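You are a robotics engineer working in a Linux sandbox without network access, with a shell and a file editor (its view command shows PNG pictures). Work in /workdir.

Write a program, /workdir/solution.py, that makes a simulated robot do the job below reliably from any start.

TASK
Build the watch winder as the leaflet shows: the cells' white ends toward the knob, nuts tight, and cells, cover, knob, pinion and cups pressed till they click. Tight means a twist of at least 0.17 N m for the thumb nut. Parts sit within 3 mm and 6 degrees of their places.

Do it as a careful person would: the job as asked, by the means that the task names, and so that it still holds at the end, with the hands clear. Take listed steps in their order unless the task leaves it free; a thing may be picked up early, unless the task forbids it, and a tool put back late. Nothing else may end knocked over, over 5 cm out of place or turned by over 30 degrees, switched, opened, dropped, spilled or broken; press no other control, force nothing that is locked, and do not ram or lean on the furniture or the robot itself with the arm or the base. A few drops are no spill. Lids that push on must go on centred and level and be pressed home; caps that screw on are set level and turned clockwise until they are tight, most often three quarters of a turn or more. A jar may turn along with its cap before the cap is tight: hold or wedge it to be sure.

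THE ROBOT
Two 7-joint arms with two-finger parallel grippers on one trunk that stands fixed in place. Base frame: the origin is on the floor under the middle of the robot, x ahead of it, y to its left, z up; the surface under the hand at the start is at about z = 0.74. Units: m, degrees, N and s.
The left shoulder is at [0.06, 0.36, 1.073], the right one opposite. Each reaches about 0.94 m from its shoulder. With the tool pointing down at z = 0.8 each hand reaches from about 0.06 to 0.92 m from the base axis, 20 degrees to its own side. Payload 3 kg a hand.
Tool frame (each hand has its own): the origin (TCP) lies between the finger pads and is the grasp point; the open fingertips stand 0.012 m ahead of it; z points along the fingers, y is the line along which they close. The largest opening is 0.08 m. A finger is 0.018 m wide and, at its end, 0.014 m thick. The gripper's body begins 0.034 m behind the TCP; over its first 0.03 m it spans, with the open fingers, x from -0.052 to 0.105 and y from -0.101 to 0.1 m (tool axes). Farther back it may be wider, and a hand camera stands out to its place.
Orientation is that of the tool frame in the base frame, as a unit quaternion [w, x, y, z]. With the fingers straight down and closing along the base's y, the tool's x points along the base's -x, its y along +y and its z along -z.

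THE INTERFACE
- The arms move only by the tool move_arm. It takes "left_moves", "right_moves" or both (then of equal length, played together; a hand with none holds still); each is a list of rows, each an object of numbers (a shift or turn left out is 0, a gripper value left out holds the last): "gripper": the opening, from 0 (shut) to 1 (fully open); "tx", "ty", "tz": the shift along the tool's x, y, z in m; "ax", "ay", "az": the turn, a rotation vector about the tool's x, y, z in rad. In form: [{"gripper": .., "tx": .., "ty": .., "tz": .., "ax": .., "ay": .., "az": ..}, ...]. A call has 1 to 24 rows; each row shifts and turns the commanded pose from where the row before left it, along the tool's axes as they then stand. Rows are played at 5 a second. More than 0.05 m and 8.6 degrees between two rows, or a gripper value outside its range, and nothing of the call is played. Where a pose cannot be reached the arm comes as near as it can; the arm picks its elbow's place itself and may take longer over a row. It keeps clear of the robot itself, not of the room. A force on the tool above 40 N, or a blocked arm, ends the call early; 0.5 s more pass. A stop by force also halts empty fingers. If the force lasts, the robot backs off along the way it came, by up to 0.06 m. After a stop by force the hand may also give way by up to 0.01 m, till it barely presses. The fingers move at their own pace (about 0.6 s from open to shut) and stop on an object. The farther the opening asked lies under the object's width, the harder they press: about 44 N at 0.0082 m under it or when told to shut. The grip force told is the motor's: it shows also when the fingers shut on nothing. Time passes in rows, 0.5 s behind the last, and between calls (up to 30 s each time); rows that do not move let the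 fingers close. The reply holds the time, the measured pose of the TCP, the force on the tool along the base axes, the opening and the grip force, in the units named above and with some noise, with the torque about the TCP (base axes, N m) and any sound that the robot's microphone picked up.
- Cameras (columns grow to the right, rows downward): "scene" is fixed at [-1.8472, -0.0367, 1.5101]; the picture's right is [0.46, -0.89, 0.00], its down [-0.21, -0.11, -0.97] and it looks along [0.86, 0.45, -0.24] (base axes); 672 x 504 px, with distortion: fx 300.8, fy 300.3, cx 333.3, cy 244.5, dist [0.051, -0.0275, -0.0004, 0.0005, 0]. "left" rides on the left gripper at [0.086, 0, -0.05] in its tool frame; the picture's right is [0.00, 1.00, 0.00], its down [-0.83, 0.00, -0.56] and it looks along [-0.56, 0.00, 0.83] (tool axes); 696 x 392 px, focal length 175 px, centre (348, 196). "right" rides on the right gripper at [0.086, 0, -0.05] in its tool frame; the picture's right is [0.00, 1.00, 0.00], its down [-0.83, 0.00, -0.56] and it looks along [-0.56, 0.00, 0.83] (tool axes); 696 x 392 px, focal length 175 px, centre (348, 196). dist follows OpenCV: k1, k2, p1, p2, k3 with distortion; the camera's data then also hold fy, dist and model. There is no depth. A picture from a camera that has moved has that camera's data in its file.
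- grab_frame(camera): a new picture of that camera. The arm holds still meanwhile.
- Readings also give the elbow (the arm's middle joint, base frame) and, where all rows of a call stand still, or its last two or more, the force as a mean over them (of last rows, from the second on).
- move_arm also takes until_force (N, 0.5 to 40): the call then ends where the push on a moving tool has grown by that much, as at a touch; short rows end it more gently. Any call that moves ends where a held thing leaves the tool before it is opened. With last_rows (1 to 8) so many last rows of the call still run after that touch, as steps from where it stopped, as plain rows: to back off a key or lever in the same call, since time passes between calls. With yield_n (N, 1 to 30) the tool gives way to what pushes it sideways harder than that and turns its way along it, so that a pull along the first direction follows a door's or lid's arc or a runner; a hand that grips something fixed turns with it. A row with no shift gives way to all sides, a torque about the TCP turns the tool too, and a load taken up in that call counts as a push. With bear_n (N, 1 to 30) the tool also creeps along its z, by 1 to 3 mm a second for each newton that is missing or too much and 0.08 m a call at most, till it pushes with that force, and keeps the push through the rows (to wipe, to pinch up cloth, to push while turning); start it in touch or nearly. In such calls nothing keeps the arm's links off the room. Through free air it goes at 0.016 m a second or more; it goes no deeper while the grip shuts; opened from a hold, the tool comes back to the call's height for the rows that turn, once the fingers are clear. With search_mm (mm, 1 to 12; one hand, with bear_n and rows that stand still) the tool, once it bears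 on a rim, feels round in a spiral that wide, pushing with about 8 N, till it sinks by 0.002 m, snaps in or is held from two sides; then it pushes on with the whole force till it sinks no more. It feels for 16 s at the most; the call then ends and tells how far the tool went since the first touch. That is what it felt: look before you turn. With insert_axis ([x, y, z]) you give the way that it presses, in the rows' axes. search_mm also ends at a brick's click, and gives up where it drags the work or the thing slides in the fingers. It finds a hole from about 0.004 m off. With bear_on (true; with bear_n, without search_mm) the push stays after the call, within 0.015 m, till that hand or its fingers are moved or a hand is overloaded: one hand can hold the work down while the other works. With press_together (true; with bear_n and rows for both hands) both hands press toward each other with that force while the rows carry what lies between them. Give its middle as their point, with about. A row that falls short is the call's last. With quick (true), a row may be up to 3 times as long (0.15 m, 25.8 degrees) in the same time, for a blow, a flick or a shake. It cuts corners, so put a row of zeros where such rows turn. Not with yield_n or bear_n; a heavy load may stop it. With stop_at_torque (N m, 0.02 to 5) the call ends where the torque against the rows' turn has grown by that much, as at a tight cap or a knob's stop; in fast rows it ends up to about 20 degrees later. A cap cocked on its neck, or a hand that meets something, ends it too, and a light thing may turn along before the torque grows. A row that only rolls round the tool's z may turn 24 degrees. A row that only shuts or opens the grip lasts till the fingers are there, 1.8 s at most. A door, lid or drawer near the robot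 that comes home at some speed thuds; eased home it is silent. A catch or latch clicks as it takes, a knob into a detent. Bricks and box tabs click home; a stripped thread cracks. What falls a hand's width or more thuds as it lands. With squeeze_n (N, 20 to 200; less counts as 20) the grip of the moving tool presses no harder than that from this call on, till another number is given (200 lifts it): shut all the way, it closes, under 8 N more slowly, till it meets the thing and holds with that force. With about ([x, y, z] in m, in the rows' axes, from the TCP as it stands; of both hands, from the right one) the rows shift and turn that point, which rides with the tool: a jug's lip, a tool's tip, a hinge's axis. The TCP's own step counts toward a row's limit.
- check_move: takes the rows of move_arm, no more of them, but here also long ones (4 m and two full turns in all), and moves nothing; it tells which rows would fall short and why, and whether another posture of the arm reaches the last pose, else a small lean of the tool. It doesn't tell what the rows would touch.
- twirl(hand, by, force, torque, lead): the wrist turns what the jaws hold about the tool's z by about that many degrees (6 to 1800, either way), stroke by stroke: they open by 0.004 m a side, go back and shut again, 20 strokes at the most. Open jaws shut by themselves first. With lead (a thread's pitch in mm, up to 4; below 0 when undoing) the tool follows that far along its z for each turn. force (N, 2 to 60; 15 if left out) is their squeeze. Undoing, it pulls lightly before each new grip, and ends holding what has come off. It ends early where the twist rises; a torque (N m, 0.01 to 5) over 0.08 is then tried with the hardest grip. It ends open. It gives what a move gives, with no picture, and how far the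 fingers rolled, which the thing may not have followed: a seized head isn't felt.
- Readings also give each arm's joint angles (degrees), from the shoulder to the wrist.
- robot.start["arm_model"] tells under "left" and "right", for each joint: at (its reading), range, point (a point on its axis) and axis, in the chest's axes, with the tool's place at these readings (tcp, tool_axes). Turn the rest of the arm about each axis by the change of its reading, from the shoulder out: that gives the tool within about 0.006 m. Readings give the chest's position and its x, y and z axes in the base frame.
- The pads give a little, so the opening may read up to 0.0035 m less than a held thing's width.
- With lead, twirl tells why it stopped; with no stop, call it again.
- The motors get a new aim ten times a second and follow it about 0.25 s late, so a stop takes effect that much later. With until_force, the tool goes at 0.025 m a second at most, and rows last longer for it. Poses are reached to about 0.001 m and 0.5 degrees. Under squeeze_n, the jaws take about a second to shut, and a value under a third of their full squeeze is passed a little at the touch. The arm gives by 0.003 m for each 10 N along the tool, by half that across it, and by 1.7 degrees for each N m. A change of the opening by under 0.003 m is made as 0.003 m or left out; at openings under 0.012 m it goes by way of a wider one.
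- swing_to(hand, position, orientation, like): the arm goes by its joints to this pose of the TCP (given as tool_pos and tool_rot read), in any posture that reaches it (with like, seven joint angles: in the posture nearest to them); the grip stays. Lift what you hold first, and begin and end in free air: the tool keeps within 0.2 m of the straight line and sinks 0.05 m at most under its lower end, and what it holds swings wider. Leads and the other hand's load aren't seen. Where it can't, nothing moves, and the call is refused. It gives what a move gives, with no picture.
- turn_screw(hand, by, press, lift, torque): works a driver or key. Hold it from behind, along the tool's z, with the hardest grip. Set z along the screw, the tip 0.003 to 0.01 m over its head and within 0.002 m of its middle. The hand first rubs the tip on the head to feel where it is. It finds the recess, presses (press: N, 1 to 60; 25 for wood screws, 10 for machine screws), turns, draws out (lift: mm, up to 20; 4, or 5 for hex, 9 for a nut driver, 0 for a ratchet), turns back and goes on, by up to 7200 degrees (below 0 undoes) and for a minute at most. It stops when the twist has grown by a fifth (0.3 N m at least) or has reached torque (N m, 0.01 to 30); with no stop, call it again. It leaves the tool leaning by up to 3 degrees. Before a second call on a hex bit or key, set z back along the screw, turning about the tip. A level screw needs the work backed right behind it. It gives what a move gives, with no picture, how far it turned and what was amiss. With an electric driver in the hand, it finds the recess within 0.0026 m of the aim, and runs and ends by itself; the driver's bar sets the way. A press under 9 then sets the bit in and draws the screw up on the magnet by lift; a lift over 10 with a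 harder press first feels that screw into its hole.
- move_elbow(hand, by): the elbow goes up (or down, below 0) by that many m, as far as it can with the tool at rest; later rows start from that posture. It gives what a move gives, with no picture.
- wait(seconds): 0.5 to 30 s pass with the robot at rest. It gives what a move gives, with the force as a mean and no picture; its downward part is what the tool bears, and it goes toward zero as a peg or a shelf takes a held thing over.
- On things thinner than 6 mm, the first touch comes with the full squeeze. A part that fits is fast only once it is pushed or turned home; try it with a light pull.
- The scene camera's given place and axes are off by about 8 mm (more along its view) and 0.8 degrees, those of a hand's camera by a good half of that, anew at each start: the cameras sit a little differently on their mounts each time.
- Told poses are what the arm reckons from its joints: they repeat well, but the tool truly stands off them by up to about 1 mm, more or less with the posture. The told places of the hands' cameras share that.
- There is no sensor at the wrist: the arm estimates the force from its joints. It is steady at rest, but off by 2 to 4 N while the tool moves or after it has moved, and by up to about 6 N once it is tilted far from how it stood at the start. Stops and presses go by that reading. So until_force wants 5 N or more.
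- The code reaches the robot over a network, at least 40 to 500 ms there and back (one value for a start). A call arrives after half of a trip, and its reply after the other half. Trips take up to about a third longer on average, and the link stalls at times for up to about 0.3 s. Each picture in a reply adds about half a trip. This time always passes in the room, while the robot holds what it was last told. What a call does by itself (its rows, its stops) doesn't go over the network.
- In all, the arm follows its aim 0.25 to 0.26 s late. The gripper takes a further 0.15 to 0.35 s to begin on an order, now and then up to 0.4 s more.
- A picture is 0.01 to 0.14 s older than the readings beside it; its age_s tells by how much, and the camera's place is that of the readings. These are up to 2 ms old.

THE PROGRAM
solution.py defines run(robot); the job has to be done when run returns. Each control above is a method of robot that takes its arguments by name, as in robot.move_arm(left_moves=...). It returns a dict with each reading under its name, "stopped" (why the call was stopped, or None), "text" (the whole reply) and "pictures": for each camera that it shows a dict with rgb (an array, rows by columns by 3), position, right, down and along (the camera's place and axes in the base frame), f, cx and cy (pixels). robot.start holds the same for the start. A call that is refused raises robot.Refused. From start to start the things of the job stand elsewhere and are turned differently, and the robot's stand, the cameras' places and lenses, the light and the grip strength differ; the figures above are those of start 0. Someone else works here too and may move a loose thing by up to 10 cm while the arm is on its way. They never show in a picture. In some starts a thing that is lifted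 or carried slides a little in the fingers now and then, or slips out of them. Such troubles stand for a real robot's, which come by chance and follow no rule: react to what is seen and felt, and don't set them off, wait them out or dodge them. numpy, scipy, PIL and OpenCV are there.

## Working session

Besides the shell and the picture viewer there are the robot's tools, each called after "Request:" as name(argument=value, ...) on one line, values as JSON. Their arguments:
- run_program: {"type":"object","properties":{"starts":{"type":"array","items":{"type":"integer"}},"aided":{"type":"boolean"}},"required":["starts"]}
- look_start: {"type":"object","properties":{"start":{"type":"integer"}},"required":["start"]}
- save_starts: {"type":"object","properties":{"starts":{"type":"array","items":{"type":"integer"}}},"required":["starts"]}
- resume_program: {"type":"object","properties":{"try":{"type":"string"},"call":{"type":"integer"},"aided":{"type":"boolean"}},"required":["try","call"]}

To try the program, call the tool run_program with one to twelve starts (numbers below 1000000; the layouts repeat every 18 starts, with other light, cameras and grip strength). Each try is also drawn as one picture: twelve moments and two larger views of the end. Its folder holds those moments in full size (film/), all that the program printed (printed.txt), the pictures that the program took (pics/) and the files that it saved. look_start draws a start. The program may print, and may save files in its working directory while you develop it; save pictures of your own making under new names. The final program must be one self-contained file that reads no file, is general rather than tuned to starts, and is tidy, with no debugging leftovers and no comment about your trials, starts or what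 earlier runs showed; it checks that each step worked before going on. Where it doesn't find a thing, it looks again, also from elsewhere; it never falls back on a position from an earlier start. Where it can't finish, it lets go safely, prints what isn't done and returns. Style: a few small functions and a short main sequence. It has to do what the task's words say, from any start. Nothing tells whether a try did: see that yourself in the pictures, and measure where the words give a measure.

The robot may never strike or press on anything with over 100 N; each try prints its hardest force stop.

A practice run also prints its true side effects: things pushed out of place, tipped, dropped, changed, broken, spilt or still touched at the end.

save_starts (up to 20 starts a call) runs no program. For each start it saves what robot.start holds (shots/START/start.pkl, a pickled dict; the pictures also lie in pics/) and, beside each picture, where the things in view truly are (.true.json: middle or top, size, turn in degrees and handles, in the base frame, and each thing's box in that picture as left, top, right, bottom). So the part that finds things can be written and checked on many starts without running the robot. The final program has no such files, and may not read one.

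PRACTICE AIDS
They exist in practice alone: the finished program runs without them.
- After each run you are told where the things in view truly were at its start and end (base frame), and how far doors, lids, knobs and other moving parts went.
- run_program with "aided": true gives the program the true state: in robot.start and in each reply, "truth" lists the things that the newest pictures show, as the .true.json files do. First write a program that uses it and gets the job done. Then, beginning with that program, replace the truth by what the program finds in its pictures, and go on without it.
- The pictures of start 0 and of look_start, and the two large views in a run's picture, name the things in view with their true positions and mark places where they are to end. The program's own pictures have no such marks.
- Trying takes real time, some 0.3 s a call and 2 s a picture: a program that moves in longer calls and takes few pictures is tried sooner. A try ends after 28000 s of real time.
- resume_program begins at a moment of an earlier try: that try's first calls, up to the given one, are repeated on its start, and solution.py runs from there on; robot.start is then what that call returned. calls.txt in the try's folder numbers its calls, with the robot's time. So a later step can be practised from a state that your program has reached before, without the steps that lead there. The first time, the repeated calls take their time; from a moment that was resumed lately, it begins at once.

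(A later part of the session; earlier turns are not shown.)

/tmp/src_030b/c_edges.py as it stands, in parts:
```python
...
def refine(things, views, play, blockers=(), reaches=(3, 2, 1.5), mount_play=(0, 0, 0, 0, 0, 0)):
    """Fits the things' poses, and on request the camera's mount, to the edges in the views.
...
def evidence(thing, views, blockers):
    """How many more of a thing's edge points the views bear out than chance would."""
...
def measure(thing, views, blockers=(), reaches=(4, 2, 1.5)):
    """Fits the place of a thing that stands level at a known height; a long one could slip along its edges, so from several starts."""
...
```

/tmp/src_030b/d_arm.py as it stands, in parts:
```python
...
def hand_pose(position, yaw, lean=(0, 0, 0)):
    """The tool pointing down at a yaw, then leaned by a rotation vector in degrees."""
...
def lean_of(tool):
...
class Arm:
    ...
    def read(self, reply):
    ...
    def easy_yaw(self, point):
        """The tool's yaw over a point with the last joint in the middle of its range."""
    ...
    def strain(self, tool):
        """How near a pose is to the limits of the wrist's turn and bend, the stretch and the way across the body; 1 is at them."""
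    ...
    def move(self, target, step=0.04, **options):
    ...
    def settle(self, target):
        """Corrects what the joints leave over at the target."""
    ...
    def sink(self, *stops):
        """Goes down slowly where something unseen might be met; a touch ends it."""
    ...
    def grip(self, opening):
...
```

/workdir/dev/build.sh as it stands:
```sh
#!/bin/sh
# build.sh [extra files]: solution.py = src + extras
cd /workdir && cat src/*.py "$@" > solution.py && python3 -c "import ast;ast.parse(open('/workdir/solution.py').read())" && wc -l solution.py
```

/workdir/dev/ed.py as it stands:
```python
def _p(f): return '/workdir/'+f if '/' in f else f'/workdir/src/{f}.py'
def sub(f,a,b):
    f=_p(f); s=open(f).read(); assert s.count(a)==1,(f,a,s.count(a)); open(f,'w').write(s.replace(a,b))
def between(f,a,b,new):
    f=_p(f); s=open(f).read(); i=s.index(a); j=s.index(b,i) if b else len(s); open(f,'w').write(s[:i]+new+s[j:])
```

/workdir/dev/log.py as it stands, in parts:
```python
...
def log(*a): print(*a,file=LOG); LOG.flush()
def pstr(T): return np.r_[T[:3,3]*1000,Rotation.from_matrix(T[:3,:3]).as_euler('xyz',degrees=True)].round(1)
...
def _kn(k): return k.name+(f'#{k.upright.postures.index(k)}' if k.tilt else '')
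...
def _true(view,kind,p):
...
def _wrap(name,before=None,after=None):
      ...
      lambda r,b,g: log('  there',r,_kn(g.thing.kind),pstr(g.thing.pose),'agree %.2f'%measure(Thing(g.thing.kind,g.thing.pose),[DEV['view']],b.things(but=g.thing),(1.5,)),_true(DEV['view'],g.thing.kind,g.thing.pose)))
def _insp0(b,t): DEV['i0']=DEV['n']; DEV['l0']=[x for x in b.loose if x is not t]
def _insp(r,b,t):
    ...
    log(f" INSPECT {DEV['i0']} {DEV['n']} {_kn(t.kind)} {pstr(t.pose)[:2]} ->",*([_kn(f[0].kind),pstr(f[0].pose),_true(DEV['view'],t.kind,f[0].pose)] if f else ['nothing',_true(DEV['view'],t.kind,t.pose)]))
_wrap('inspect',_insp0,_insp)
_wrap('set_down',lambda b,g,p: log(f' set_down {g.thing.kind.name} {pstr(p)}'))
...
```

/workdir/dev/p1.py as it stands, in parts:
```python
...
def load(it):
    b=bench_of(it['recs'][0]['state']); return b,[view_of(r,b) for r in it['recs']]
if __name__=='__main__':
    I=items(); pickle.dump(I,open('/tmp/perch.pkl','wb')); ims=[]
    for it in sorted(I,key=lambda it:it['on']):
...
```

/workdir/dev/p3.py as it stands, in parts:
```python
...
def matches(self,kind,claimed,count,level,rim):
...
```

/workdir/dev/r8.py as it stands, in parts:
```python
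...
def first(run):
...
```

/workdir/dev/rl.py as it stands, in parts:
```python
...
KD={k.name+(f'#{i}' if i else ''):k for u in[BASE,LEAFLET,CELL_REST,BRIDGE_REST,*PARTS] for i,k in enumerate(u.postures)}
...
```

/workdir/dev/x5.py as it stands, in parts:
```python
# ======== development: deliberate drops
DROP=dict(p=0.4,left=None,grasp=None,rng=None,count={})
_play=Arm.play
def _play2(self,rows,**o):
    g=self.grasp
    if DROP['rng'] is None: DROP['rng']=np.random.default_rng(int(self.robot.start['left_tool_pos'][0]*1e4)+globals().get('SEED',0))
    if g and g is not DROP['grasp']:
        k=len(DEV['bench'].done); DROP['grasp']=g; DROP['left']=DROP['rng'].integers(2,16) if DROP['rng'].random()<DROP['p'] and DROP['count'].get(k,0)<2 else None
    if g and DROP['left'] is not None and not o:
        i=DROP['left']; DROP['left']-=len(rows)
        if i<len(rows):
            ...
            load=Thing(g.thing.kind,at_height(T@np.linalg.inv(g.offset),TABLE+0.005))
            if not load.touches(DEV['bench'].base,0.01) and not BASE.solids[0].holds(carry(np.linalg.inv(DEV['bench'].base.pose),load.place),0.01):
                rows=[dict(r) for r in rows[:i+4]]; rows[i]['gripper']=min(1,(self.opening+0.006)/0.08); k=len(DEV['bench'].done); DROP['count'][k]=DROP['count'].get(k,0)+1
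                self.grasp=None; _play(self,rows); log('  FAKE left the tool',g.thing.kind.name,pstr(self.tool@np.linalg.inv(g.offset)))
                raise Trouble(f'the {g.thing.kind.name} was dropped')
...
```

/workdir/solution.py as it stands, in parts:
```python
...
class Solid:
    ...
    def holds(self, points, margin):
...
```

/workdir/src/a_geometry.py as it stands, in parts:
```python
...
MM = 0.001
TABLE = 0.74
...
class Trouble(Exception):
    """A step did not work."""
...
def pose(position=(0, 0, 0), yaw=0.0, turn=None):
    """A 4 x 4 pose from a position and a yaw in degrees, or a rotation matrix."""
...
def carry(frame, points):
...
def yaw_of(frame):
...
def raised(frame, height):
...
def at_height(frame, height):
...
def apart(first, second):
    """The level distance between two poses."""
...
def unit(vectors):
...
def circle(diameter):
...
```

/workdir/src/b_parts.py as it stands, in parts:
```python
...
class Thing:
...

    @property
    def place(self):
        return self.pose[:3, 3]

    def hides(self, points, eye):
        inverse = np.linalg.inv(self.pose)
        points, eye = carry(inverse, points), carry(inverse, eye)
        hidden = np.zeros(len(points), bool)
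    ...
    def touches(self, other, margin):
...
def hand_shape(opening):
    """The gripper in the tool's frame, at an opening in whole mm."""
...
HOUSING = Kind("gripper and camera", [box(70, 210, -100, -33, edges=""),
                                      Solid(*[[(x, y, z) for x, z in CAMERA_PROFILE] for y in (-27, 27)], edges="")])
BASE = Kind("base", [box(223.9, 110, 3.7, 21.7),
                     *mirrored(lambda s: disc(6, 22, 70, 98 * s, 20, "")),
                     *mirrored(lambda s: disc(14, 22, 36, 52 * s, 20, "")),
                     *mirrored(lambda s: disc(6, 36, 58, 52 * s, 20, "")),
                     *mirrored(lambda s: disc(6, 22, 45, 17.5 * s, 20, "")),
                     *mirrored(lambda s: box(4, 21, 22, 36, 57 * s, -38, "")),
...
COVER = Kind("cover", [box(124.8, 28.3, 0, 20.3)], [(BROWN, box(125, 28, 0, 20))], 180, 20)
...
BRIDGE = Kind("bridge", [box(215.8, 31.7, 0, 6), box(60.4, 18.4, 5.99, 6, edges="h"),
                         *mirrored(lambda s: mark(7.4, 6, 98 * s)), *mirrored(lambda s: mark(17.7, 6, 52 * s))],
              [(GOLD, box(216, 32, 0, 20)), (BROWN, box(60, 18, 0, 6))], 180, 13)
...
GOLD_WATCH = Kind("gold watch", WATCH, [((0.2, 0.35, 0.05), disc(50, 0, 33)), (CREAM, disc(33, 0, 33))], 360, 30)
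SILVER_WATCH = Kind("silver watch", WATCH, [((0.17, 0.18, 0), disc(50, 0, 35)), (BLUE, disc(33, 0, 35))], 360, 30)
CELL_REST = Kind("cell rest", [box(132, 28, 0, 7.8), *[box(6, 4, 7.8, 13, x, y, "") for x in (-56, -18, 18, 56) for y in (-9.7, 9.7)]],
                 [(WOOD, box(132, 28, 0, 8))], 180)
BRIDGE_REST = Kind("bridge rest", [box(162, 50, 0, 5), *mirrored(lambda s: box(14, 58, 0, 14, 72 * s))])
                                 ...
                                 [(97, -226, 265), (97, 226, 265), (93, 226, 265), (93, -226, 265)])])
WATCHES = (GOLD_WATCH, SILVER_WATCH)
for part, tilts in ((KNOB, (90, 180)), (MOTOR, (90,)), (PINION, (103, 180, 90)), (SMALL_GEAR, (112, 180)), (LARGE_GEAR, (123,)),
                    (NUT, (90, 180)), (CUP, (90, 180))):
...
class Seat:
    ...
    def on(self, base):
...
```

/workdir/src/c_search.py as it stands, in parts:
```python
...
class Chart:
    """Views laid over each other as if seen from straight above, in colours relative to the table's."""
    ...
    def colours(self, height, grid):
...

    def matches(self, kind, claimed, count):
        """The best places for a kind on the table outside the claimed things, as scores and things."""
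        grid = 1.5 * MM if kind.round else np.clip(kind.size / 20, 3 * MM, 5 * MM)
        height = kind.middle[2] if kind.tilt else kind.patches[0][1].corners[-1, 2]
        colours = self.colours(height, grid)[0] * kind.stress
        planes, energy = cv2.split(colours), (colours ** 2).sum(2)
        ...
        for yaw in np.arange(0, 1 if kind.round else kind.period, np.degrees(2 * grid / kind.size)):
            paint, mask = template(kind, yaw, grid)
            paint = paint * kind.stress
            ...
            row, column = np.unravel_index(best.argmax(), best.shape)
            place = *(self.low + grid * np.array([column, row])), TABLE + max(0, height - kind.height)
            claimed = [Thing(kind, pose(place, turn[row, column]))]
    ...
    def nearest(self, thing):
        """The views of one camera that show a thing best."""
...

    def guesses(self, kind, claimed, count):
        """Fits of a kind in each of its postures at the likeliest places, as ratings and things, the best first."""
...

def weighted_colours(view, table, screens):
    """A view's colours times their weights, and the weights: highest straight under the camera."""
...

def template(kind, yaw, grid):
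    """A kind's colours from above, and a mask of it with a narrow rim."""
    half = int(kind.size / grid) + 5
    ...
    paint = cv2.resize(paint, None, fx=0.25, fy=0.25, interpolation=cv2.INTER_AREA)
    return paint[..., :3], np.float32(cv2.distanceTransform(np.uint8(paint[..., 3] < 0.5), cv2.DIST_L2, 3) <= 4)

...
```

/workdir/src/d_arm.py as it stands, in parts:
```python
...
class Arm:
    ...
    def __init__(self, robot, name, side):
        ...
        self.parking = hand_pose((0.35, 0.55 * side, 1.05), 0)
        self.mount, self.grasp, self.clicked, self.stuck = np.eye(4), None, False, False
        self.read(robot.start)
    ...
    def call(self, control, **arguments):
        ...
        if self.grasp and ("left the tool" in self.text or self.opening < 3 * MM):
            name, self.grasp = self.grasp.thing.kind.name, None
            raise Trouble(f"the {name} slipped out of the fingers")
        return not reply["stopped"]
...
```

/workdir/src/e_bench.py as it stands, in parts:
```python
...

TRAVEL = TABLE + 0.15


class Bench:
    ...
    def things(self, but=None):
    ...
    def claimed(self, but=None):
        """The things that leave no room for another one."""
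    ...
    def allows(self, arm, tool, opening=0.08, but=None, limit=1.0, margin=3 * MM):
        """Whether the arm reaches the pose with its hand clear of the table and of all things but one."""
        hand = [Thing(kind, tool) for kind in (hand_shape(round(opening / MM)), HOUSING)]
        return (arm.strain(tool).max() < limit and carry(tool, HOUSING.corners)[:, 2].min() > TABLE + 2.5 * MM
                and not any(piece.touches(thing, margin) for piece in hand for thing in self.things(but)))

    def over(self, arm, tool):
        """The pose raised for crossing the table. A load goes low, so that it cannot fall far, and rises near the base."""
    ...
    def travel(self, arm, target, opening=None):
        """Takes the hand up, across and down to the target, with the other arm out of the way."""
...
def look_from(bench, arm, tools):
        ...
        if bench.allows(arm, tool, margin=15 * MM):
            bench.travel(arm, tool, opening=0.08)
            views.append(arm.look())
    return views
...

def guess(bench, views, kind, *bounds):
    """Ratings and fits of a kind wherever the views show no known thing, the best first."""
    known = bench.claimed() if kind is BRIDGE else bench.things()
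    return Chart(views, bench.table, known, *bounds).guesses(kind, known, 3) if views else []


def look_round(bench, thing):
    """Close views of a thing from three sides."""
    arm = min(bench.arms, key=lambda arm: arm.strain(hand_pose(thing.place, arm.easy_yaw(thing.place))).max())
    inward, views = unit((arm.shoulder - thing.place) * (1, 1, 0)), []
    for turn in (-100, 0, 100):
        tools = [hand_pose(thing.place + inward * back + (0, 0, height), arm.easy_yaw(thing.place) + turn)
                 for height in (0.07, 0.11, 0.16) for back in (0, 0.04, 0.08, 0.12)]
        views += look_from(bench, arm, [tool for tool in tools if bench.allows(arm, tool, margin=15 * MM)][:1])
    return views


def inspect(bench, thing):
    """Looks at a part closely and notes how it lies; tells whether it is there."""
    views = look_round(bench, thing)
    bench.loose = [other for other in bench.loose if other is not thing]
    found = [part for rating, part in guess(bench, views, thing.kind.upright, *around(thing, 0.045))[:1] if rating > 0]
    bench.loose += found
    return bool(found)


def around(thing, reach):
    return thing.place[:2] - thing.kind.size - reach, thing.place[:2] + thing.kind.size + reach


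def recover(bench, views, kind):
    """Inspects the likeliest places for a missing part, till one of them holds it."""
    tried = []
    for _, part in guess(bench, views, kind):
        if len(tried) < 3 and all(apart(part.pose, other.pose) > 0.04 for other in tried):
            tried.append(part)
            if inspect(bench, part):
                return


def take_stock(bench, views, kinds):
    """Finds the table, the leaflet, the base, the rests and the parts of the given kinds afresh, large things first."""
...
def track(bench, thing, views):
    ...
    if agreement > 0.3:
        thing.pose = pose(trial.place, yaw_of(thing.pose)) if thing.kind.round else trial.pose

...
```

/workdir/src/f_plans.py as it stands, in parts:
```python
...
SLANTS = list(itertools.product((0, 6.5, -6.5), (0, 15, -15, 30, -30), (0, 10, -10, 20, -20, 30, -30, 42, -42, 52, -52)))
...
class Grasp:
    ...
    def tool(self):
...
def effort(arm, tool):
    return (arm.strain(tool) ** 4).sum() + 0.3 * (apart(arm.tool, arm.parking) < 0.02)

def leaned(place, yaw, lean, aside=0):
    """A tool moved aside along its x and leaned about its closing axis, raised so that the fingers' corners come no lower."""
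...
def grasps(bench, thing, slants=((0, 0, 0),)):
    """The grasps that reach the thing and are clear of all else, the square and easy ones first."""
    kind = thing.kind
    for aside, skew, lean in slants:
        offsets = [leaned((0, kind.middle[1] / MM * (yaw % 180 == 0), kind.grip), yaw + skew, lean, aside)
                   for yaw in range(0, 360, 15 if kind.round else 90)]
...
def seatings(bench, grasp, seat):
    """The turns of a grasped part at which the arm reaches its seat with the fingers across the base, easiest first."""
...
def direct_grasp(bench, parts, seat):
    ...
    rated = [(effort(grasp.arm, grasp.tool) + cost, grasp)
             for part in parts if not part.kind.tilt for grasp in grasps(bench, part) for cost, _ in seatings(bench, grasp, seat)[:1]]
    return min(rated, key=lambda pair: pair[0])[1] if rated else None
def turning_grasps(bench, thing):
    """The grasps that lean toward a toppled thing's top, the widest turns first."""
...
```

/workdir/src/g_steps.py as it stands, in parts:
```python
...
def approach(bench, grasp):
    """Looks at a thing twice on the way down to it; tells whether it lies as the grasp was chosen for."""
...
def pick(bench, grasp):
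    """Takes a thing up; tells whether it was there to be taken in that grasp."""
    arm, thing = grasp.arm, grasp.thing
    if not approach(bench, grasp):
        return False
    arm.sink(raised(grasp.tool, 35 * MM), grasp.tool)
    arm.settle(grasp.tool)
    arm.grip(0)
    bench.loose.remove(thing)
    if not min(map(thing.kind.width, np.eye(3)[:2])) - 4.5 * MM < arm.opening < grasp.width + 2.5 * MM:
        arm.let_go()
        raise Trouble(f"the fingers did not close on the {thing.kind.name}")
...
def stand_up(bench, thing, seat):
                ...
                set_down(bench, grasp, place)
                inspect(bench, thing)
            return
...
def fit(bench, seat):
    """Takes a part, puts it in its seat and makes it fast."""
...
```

View /workdir/pics/a.png

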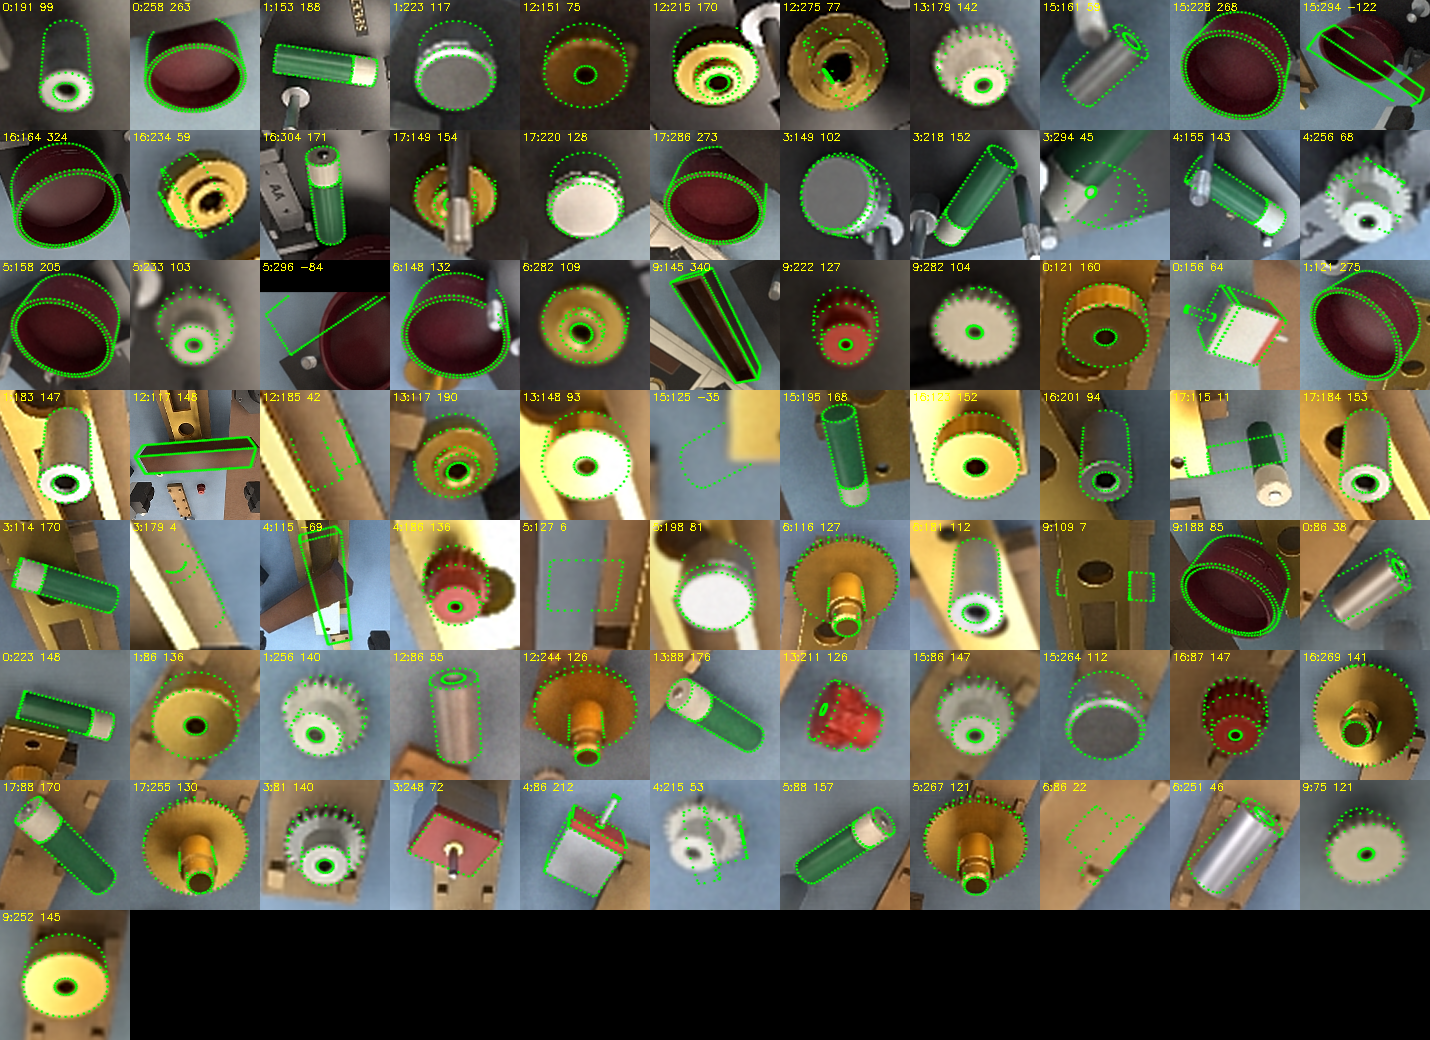

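```bash
cd /workdir/dev; python3 - <<'E'
from ed import *
sub('c_search','''    def matches(self, kind, claimed, count):
        """The best places for a kind on the table outside the claimed things, as scores and things."""''','''    def matches(self, kind, claimed, count, level=0.0, rim=4):
        """The best places for a kind outside the claimed things, with a rim of bare table round it, as scores and things."""''')
sub('c_search','colours = self.colours(height, grid)[0] * kind.stress','colours = self.colours(level + height, grid)[0] * kind.stress')
sub('c_search','paint, mask = template(kind, yaw, grid)','paint, mask = template(kind, yaw, grid, rim)')
sub('c_search','TABLE + max(0, height - kind.height)','TABLE + level + max(0, height - kind.height)')
sub('c_search','''def template(kind, yaw, grid):
    """A kind's colours from above, and a mask of it with a narrow rim."""''','''def template(kind, yaw, grid, rim):
    """A kind's colours from above, and a mask of it with a rim of so many cells."""''')
sub('c_search','cv2.DIST_L2, 3) <= 4)','cv2.DIST_L2, 3) <= rim)')
between('c_search','    def guesses(','def weighted_colours','''    def guesses(self, kind, claimed):
        """Fits of a kind in each of its postures at the likeliest places on the table, as ratings and things."""
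        rock = 2 * (kind is BRIDGE)
        for spot in [spot for posture in kind.postures for _, spot in self.matches(posture, claimed, 3)]:
            for trial in [trial for height in {TABLE, spot.place[2]} for trial in turns_of(spot.kind, at_height(spot.pose, height))]:
                views = self.nearest(trial)
                if kind in (BRIDGE, COVER):
                    measure(trial, views, claimed, (16, 12, 8, 5, 3))
                refine([trial], views, (4, 4, rock, rock, rock, 0 if trial.kind.round else 10), claimed, (8, 5, 3, 2, 1.5))
                if not any(trial.touches(other, -3 * MM) for other in claimed):
                    yield evidence(trial, views, claimed), trial


def turns_of(kind, place):
    """A thing that lies on its side in all its turns about its middle; any other just as it is placed."""
    middle = pose(kind.middle * (1, 1, 0))
    return [Thing(kind, place @ middle @ pose(yaw=yaw) @ np.linalg.inv(middle)) for yaw in range(0, kind.period if kind.tilt % 180 else 1, 20)]


''')
between('e_bench','def guess(','def take_stock','''def guess(bench, views, kind, *bounds):
    """Ratings and fits of a kind wherever the views show no known thing, the best first."""
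    known = bench.claimed() if kind is BRIDGE else bench.things()
    return sorted(Chart(views, bench.table, known, *bounds).guesses(kind, known), key=lambda pair: -pair[0]) if views else []


def guess_on_top(bench, views, thing):
    """Ratings and fits of a part on the large things near its supposed place, level or aslant; clutter there lowers the ratings."""
    kind, known = thing.kind.upright, bench.things()
    supports = [other for other in known if other.kind in SUPPORTS and other.touches(Thing(kind, at_height(thing.pose, other.place[2])), 0.045)]
    others = [other for other in known if other not in supports]
    chart = Chart(views, bench.table, others, *around(thing, 0.045))
    for level in [other.place[2] + other.kind.solids[0].corners[-1, 2] - TABLE for other in supports]:
        spots = [spot for posture in kind.postures for rim in (0, 4) for _, spot in chart.matches(posture, others, 1 + (rim == 0), level, rim)]
        spots += [Thing(kind, pose((*thing.place[:2] + offset, TABLE + level))) for offset in [0, *circle(16 * MM)[::4]] if kind.round]
        for trial in [trial for spot in spots for trial in turns_of(spot.kind, spot.pose)]:
            refine([trial], views, (4, 4, 2, 2, 2, 0 if trial.kind.round else 10), known, (8, 5, 3))
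            refine([trial], views, (3, 3, 3, 8, 8, 0 if trial.kind.round else 5), known, (5, 3, 2, 1.5))
            if any(trial.touches(other, 3 * MM) for other in supports) and not any(trial.touches(other, -3 * MM) for other in known):
                yield evidence(trial, views, known) - 40, trial


def around(thing, reach):
    return thing.place[:2] - thing.kind.size - reach, thing.place[:2] + thing.kind.size + reach


def look_round(bench, thing):
    """Close views of a thing from three sides."""
    arm = min(bench.arms, key=lambda arm: arm.strain(hand_pose(thing.place, arm.easy_yaw(thing.place))).max())
    inward, views = unit((arm.shoulder - thing.place) * (1, 1, 0)), []
    for turn in (-100, 0, 100):
        tools = [at_height(hand_pose(thing.place + inward * back, arm.easy_yaw(thing.place) + turn), TABLE + height)
                 for height in (0.07, 0.11, 0.16) for back in (0, 0.04, 0.08, 0.12)]
        views += look_from(bench, arm, [tool for tool in tools if bench.allows(arm, tool, margin=15 * MM)][:1])
    return views


def inspect(bench, places):
    """Looks closely for a part at up to four of the places, till it is seen beyond doubt, and notes how it lies."""
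    tried, fits = [], [(0, None)]
    for thing in places:
        if len(tried) < 4 and all(apart(thing.pose, other.pose) > 0.04 for other in tried) and max(fit[0] for fit in fits) < BEYOND_DOUBT:
            tried.append(thing)
            views = look_round(bench, thing)
            bench.loose = [other for other in bench.loose if other is not thing]
            fits += guess(bench, views, thing.kind.upright, *around(thing, 0.045))
            if views and max(fit[0] for fit in fits) < BEYOND_DOUBT:
                fits += guess_on_top(bench, views, thing)
    bench.loose += filter(None, [max(fits, key=lambda fit: fit[0])[1]])


def recover(bench, views, kind):
    """Seeks a missing part where it was last handled, and then where the views make it likeliest."""
    handled = [arm.handled for arm in bench.arms if arm.handled and arm.handled.kind.upright is kind and arm.handled not in bench.loose]
    inspect(bench, handled + [part for _, part in guess(bench, views, kind)])


''')
sub('e_bench','TRAVEL = TABLE + 0.15\n','TRAVEL = TABLE + 0.15\nBEYOND_DOUBT = 70  # evidence that chance does not give in three close views\n')
sub('e_bench','''            bench.travel(arm, tool, opening=0.08)
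            views''','''            bench.travel(arm, bench.over(arm, tool), opening=0.08)
            if tool[2, 3] < TRAVEL:
                arm.move(tool, step=5 * MM, until_force=8)
            views''')
sub('e_bench','''        hand = [Thing(kind, tool) for kind in (hand_shape(round(opening / MM)), HOUSING)]
        return (arm.strain(tool).max() < limit and carry(tool, HOUSING.corners)[:, 2].min() > TABLE + 2.5 * MM
''','''        hand = [Thing(kind, tool) for kind in (hand_shape(round(opening / MM)), HOUSING)]
        fingers, housing = (carry(tool, piece.kind.corners)[:, 2].min() - TABLE for piece in hand)
        return (arm.strain(tool).max() < limit and fingers > -1 * MM and housing > 2.5 * MM
''')
sub('e_bench','''        thing.pose = pose(trial.place, yaw_of(thing.pose)) if thing.kind.round else trial.pose''','''        thing.pose = pose(trial.place, turn=thing.pose[:3, :3]) if thing.kind.round and not thing.perched else trial.pose''')
sub('b_parts','''    def hides(self, points, eye):
        inverse''','''    @property
    def perched(self):
        """Whether it lies on or against something else than it was laid out on."""
        return self.kind is not BRIDGE and (self.place[2] > TABLE + 2 * MM or self.pose[2, 2] < 0.998)

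    def hides(self, points, eye):
        inverse''')
sub('b_parts','WATCHES = (GOLD_WATCH, SILVER_WATCH)\n','WATCHES, SUPPORTS = (GOLD_WATCH, SILVER_WATCH), (BASE, CELL_REST, BRIDGE_REST, BRIDGE, COVER)\n')
sub('d_arm','self.mount, self.grasp, self.clicked, self.stuck = np.eye(4), None, False, False','self.mount, self.grasp, self.handled, self.clicked, self.stuck = np.eye(4), None, None, False, False')
sub('d_arm','''            name, self.grasp = self.grasp.thing.kind.name, None
            raise Trouble(f"the {name} slipped out of the fingers")''','''            self.handled, self.grasp = self.grasp.load, None
            raise Trouble(f"the {self.handled.kind.name} slipped out of the fingers")''')
sub('f_plans','return (arm.strain(tool) ** 4).sum() + 0.3 * (apart(arm.tool, arm.parking) < 0.02)','return (arm.strain(tool) ** 4).sum() + 5 * abs(tool[2, 1]) + 0.3 * (apart(arm.tool, arm.parking) < 0.02)')
sub('f_plans','''    kind = thing.kind
    for aside, skew, lean in slants:
        offsets = [leaned((0, kind.middle[1] / MM * (yaw % 180 == 0), kind.grip), yaw + skew, lean, aside)''','''    kind, grip = thing.kind, max(thing.kind.grip, 17.5 * thing.perched)
    for aside, skew, lean in slants:
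        offsets = [leaned((0, kind.middle[1] / MM * (yaw % 180 == 0), grip), yaw + skew, lean, aside)''')
sub('f_plans','''             for part in parts if not part.kind.tilt for grasp in grasps(bench, part) for cost, _ in seatings(bench, grasp, seat)[:1]]''',
'''             for part in parts if not (part.kind.tilt or part.perched)
             for grasp in grasps(bench, part) for cost, _ in seatings(bench, grasp, seat)[:1]]''')
sub('g_steps','''    arm, thing = grasp.arm, grasp.thing
    if not approach(bench, grasp):
        return False
    arm.sink(raised(grasp.tool, 35 * MM), grasp.tool)
    arm.settle(grasp.tool)
    arm.grip(0)
    bench.loose.remove(thing)
''','''    arm, thing = grasp.arm, grasp.thing
    arm.handled = thing
    if not approach(bench, grasp):
        return False
    bench.loose.remove(thing)
    arm.sink(raised(grasp.tool, 35 * MM), grasp.tool)
    arm.settle(grasp.tool)
    arm.grip(0)
''')
s=open('/workdir/src/g_steps.py').read().replace('inspect(bench, thing)','inspect(bench, [thing])'); open('/workdir/src/g_steps.py','w').write(s)
between('dev/log.py','def _insp0','_wrap(\'inspect\'','''def _insp0(b,ts): DEV['i0']=DEV['n']; DEV['l0']=[x for x in b.loose if x not in ts]
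def _insp(r,b,ts):
    f=[x for x in b.loose if x not in DEV['l0']]; t=ts[0] if ts else None
    if t: log(f" INSPECT {DEV['i0']} {DEV['n']} {_kn(t.kind)} {pstr(t.pose)[:2]} ->",*([_kn(f[0].kind),pstr(f[0].pose),_true(DEV['view'],t.kind,f[0].pose)] if f else ['nothing',_true(DEV['view'],t.kind,t.pose)]))
''')
E
cat > p5.py <<'E'
from p1 import *
import dl
from multiprocessing import Pool
I=[it for it in pickle.load(open('/tmp/perch.pkl','rb'))]
def f(i):
    it=I[i]; b,V=load(it); kind=KD[it['kind']]; t0=time.time(); rng=np.random.default_rng(i+100); t=it['truth']
    dl.look_round=lambda bench,thing:V; n=len(b.loose)
    inspect(b,[Thing(kind,pose(it['p']+[*rng.normal(0,0.007,2),0]))]); s=f"{it['key']:7}{it['kind']:11}{it['on']:9} T {t and (t['tilt'],round(t['foot_top_z'][0]*1000-740))} {time.time()-t0:.0f}s "
    if len(b.loose)==n: return s+'NOTHING'
    x=b.loose[-1]; e=t and np.linalg.norm(carry(x.pose,x.kind.middle)-t['centre'])*1000
    s+=f"k{kind.postures.index(x.kind)} z{x.place[2]*1000-740:.0f} t{np.degrees(np.arccos(min(1,x.pose[2,2]))):.0f} err {e and round(e)} "
    g=next(grasps(b,x,SLANTS),None); tg=turning_grasps(b,x) if x.kind.tilt else []
    s+=f"grasp {g and (round(np.linalg.norm(lean_of(g.tool))),round(g.tool[2,1],2))} turning {len(tg)}"
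    return s+(' BAD' if (e or 0)>4 or not g else '')
if __name__=='__main__':
    with Pool(2) as P:
        for l in sorted(P.map(f,range(len(I)),1)):
            if 'BAD' in l or 'NOTHING' in l or 'grasp (0' not in l or ' k0' not in l: print(l)
E
export OMP_NUM_THREADS=1 OPENBLAS_NUM_THREADS=1; time python3 p5.py
```

```text
0:121  thumb nut  bridge    T (0, 20) 13s k1 z18 t9 err 10 grasp (9, np.float64(-0.15)) turning 0 BAD
0:156  motor      bridge    T (90, 0) 7s k2 z0 t0 err 1 grasp (0, np.float64(0.0)) turning 8
0:223  cell       cellrest  T (168, -1) 1s k0 z0 t0 err 13 grasp (0, np.float64(0.0)) turning 0 BAD
0:86   spacer     cellrest  T (90, -3) 4s k1 z0 t0 err 5 grasp (0, np.float64(0.0)) turning 0 BAD
12:117 cover      bridge    T (0, 20) 3s k0 z21 t1 err 1 grasp (1, np.float64(-0.01)) turning 0
12:151 thumb nut  base      T (0, 22) 8s k0 z22 t4 err 1 grasp (9, np.float64(-0.06)) turning 0
12:185 pinion     bridge    T None 20s k3 z-2 t11 err None grasp None turning 0 BAD
12:215 thumb nut  base      T (180, 22) 8s k2 z22 t2 err 1 grasp (9, np.float64(-0.03)) turning 0
12:244 large gear cellrest  T (0, 13) 8s k0 z13 t1 err 0 grasp (1, np.float64(0.0)) turning 0
12:275 small gear base      T (43, 23) 5s k1 z27 t7 err 2 grasp (26, np.float64(-0.1)) turning 0
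12:86  spacer     cellrest  T (90, -3) 4s k1 z0 t0 err 0 grasp (20, np.float64(0.0)) turning 0
13:117 thumb nut  bridge    T (180, 0) 4s k2 z0 t0 err 1 grasp (0, np.float64(0.0)) turning 0
13:148 thumb nut  bridge    T (0, 20) 13s k0 z20 t3 err 1 grasp (3, np.float64(-0.0)) turning 0
13:179 small gear base      T (0, 22) 8s k0 z22 t3 err 0 grasp (3, np.float64(-0.0)) turning 0
13:211 pinion     cellrest  T (90, -2) 6s k3 z0 t0 err 1 grasp (0, np.float64(0.0)) turning 0
13:88  cell       cellrest  T (14, -1) 1s k0 z5 t10 err 2 grasp (10, np.float64(-0.0)) turning 0
15:125 cell       bridge    T None 1s NOTHING
15:161 spacer     base      T (90, -3) 4s k1 z0 t0 err 0 grasp (0, np.float64(0.0)) turning 0
15:195 cell       bridge    T (13, 19) 1s k0 z20 t2 err 1 grasp (2, np.float64(0.01)) turning 0
15:228 cup        base      T None 11s k0 z29 t16 err None grasp (16, np.float64(0.11)) turning 0
15:264 knob       cellrest  T None 12s k0 z13 t1 err None grasp (1, np.float64(-0.0)) turning 0
15:294 cover      base      T (14, 22) 2s NOTHING
15:86  small gear cellrest  T (0, 8) 8s k0 z8 t2 err 0 grasp (8, np.float64(-0.0)) turning 0
16:164 cup        base      T (14, 20) 11s k0 z28 t14 err 1 grasp (14, np.float64(0.03)) turning 0
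16:201 spacer     bridge    T (0, 5) 10s k0 z5 t1 err 0 grasp (30, np.float64(0.01)) turning 0
16:234 thumb nut  base      T (180, 0) 8s NOTHING
16:269 large gear cellrest  T (20, -4) 7s NOTHING
16:304 cell       base      T (135, 19) 1s k0 z23 t6 err 1 grasp (26, np.float64(0.0)) turning 0
17:115 cell       bridge    T (90, 0) 1s NOTHING
17:149 thumb nut  base      T (180, 22) 9s k2 z21 t2 err 1 grasp (8, np.float64(-0.0)) turning 0
17:255 large gear cellrest  T (9, 7) 11s k0 z12 t9 err 1 grasp (9, np.float64(-0.01)) turning 0
17:286 cup        base      T None 4s k0 z0 t0 err None grasp None turning 0 BAD
17:88  cell       cellrest  T (11, 6) 1s k0 z9 t1 err 2 grasp (11, np.float64(-0.01)) turning 0
1:121  cup        bridge    T (26, -6) 18s k0 z12 t27 err 1 grasp (27, np.float64(0.11)) turning 0
1:153  cell       base      T (0, 22) 1s k0 z23 t1 err 1 grasp (1, np.float64(-0.01)) turning 0
1:183  spacer     bridge    T (0, 20) 6s k0 z20 t1 err 1 grasp (1, np.float64(0.0)) turning 0
1:223  knob       base      T None 8s k0 z23 t2 err None grasp (2, np.float64(0.0)) turning 0
1:291  cover      base      T (34, 22) 3s NOTHING
1:86   thumb nut  cellrest  T None 8s k0 z8 t1 err None grasp (1, np.float64(0.0)) turning 0
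3:114  cell       bridge    T (56, 17) 1s k0 z20 t4 err 1 grasp (4, np.float64(0.0)) turning 0
3:149  knob       base      T None 8s k1 z30 t40 err None grasp (4, np.float64(-0.06)) turning 0
3:179  spacer     bridge    T (129, -2) 7s NOTHING
3:218  cell       base      T (0, 22) 1s k0 z23 t4 err 1 grasp (4, np.float64(-0.0)) turning 0
3:248  motor      cellrest  T (0, 8) 14s k0 z9 t4 err 1 grasp (4, np.float64(-0.02)) turning 0
3:294  pinion     base      T (0, 8) 13s NOTHING
3:81   small gear cellrest  T (0, 8) 8s k0 z8 t1 err 1 grasp (11, np.float64(0.0)) turning 0
4:115  cover      bridge    T (16, 0) 4s k0 z18 t16 err 3 grasp (17, np.float64(-0.1)) turning 0
4:155  cell       base      T (0, 22) 1s k0 z23 t4 err 1 grasp (11, np.float64(-0.07)) turning 0
4:186  pinion     bridge    T (0, 20) 19s k0 z20 t1 err 1 grasp (1, np.float64(0.0)) turning 0
4:215  small gear cellrest  T (0, 0) 15s k2 z0 t0 err 4 grasp (0, np.float64(0.0)) turning 24 BAD
4:256  small gear base      T (0, 36) 8s NOTHING
4:86   motor      cellrest  T (90, 0) 23s k2 z0 t1 err 1 grasp (1, np.float64(-0.02)) turning 0
5:127  motor      bridge    T None 25s NOTHING
5:158  cup        base      T (14, 18) 10s k0 z28 t14 err 0 grasp (14, np.float64(0.06)) turning 0
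5:198  knob       bridge    T (0, 20) 13s k0 z20 t3 err 0 grasp (3, np.float64(0.01)) turning 0
5:233  small gear base      T (0, 22) 6s k0 z22 t1 err 1 grasp (1, np.float64(0.01)) turning 0
5:296  cover      base      T (156, 0) 2s NOTHING
6:181  spacer     bridge    T (0, 20) 7s k0 z21 t1 err 1 grasp (1, np.float64(0.0)) turning 0
6:225  cover      base      T (36, 22) 2s NOTHING
6:251  spacer     cellrest  T (89, 5) 6s k1 z9 t2 err 1 grasp (22, np.float64(0.02)) turning 2
6:282  thumb nut  base      T (180, 22) 9s k2 z21 t2 err 1 grasp None turning 0 BAD
6:86   small gear cellrest  T (112, -6) 3s k1 z0 t0 err 2 grasp (0, np.float64(0.0)) turning 1
9:109  cell       bridge    T None 1s NOTHING
9:145  cover      base      T None 2s k0 z0 t0 err None grasp None turning 0 BAD
9:188  cup        bridge    T None 15s k0 z9 t19 err None grasp (19, np.float64(-0.03)) turning 0
9:222  pinion     base      T (0, 22) 14s k0 z22 t1 err 1 grasp (1, np.float64(-0.01)) turning 0
9:252  thumb nut  cellrest  T None 11s k0 z8 t3 err None grasp (3, np.float64(-0.05)) turning 0
9:282  small gear base      T (180, 22) 8s k2 z22 t2 err 1 grasp (10, np.float64(-0.03)) turning 4
9:75   small gear cellrest  T None 3s k2 z0 t0 err None grasp (0, np.float64(0.0)) turning 22
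real	5m12.410s
user	10m16.673s
sys	0m0.499s
```

```bash
cd /workdir/dev; python3 - <<'E'
from ed import *
sub('e_bench','for offset in [0, *circle(16 * MM)[::4]] if kind.round]','for offset in SCATTER if kind.round]')
sub('e_bench','refine([trial], views, (4, 4, 2, 2, 2, 0 if trial.kind.round else 10), known, (8, 5, 3))','refine([trial], views, (4, 4, 2, 4, 4, 0 if trial.kind.round else 10), known, (12, 8, 5, 3)[kind.size < 0.03:])')
sub('e_bench','BEYOND_DOUBT =','SCATTER = [(0, 0), *circle(16 * MM)[::4], *circle(32 * MM)[::2]]\nBEYOND_DOUBT =')
E
sed -i "s/if 'BAD' in l or 'NOTHING' in l or 'grasp (0' not in l or ' k0' not in l: print(l)/if 'BAD' in l or 'NOTHING' in l: print(l)/" p5.py; export OMP_NUM_THREADS=1 OPENBLAS_NUM_THREADS=1; time python3 p5.py
```

```text
multiprocessing.pool.RemoteTraceback: 
"""
Traceback (most recent call last):
  File "/workdir/dev/p5.py", line 8, in f
    inspect(b,[Thing(kind,pose(it['p']+[*rng.normal(0,0.007,2),0]))]); s=f"{it['key']:7}{it['kind']:11}{it['on']:9} T {t and (t['tilt'],round(t['foot_top_z'][0]*1000-740))} {time.time()-t0:.0f}s "
    ~~~~~~~^^^^^^^^^^^^^^^^^^^^^^^^^^^^^^^^^^^^^^^^^^^^^^^^^^^^^^^^^^
  File "SRC", line 905, in inspect
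  File "SRC", line 874, in guess_on_top
TypeError: slice indices must be integers or None or have an __index__ method
"""

The above exception was the direct cause of the following exception:

Traceback (most recent call last):
  File "/workdir/dev/p5.py", line 17, in <module>
    for l in sorted(P.map(f,range(len(I)),1)):
                    ~~~~~^^^^^^^^^^^^^^^^^^^
TypeError: slice indices must be integers or None or have an __index__ method

real	2m2.942s
user	3m59.220s
sys	0m0.421s
```

```bash
cd /workdir/dev; python3 - <<'E'
from ed import *
sub('e_bench','known, (12, 8, 5, 3)[kind.size < 0.03:])','known, (12, 8, 5, 3) if kind.size > 0.03 else (8, 5, 3))')
E
export OMP_NUM_THREADS=1 OPENBLAS_NUM_THREADS=1; time python3 p5.py
```

```text
0:223  cell       cellrest  T (168, -1) 1s k0 z0 t0 err 13 grasp (0, np.float64(0.0)) turning 0 BAD
0:86   spacer     cellrest  T (90, -3) 5s k1 z0 t0 err 5 grasp (0, np.float64(0.0)) turning 0 BAD
12:185 pinion     bridge    T None 23s NOTHING
15:125 cell       bridge    T None 1s NOTHING
15:294 cover      base      T (14, 22) 3s NOTHING
16:234 thumb nut  base      T (180, 0) 10s NOTHING
17:115 cell       bridge    T (90, 0) 1s NOTHING
17:286 cup        base      T None 4s k0 z0 t0 err None grasp None turning 0 BAD
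1:291  cover      base      T (34, 22) 4s NOTHING
3:179  spacer     bridge    T (129, -2) 9s NOTHING
3:294  pinion     base      T (0, 8) 14s NOTHING
4:215  small gear cellrest  T (0, 0) 18s k2 z0 t0 err 4 grasp (0, np.float64(0.0)) turning 24 BAD
4:256  small gear base      T (0, 36) 9s NOTHING
5:127  motor      bridge    T None 29s k1 z-13 t15 err None grasp None turning 0 BAD
5:296  cover      base      T (156, 0) 3s NOTHING
6:225  cover      base      T (36, 22) 2s NOTHING
9:109  cell       bridge    T None 1s NOTHING
9:145  cover      base      T None 2s k0 z0 t0 err None grasp None turning 0 BAD
real	6m7.429s
user	12m6.396s
sys	0m0.486s
```

```bash
cd /workdir/dev; python3 - <<'E'
from ed import *
sub('e_bench','''            if any(trial.touches(other, 3 * MM) for other in supports) and not any(trial.touches(other, -3 * MM) for other in known):
''','''            if (any(trial.touches(other, 3 * MM) for other in supports) and not any(trial.touches(other, -3 * MM) for other in known)
                    and carry(trial.pose, trial.kind.corners)[:, 2].min() > TABLE - 3 * MM):
''')
sub('dev/x5.py','DROP=dict(p=0.4,','DROP=dict(p=0.15,')
sub('dev/x5.py',"if not load.touches(DEV['bench'].base,0.01) and not BASE.solids[0].holds(carry(np.linalg.inv(DEV['bench'].base.pose),load.place),0.01):",
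 "if len(DEV['bench'].done)<8 and g.thing.kind is not COVER or not load.touches(DEV['bench'].base,0.01) and not BASE.solids[0].holds(carry(np.linalg.inv(DEV['bench'].base.pose),load.place),0.01):")
sub('dev/x5.py',"self.grasp=None; _play(self,rows);","self.grasp=None; _play(self,rows); self.handled=Thing(g.thing.kind,self.tool@np.linalg.inv(g.offset));")
E
cd ..; dev/build.sh dev/log.py dev/x5.py; python3 -m pyflakes solution.py 2>/dev/null | head
```

```text
1559 solution.py
```

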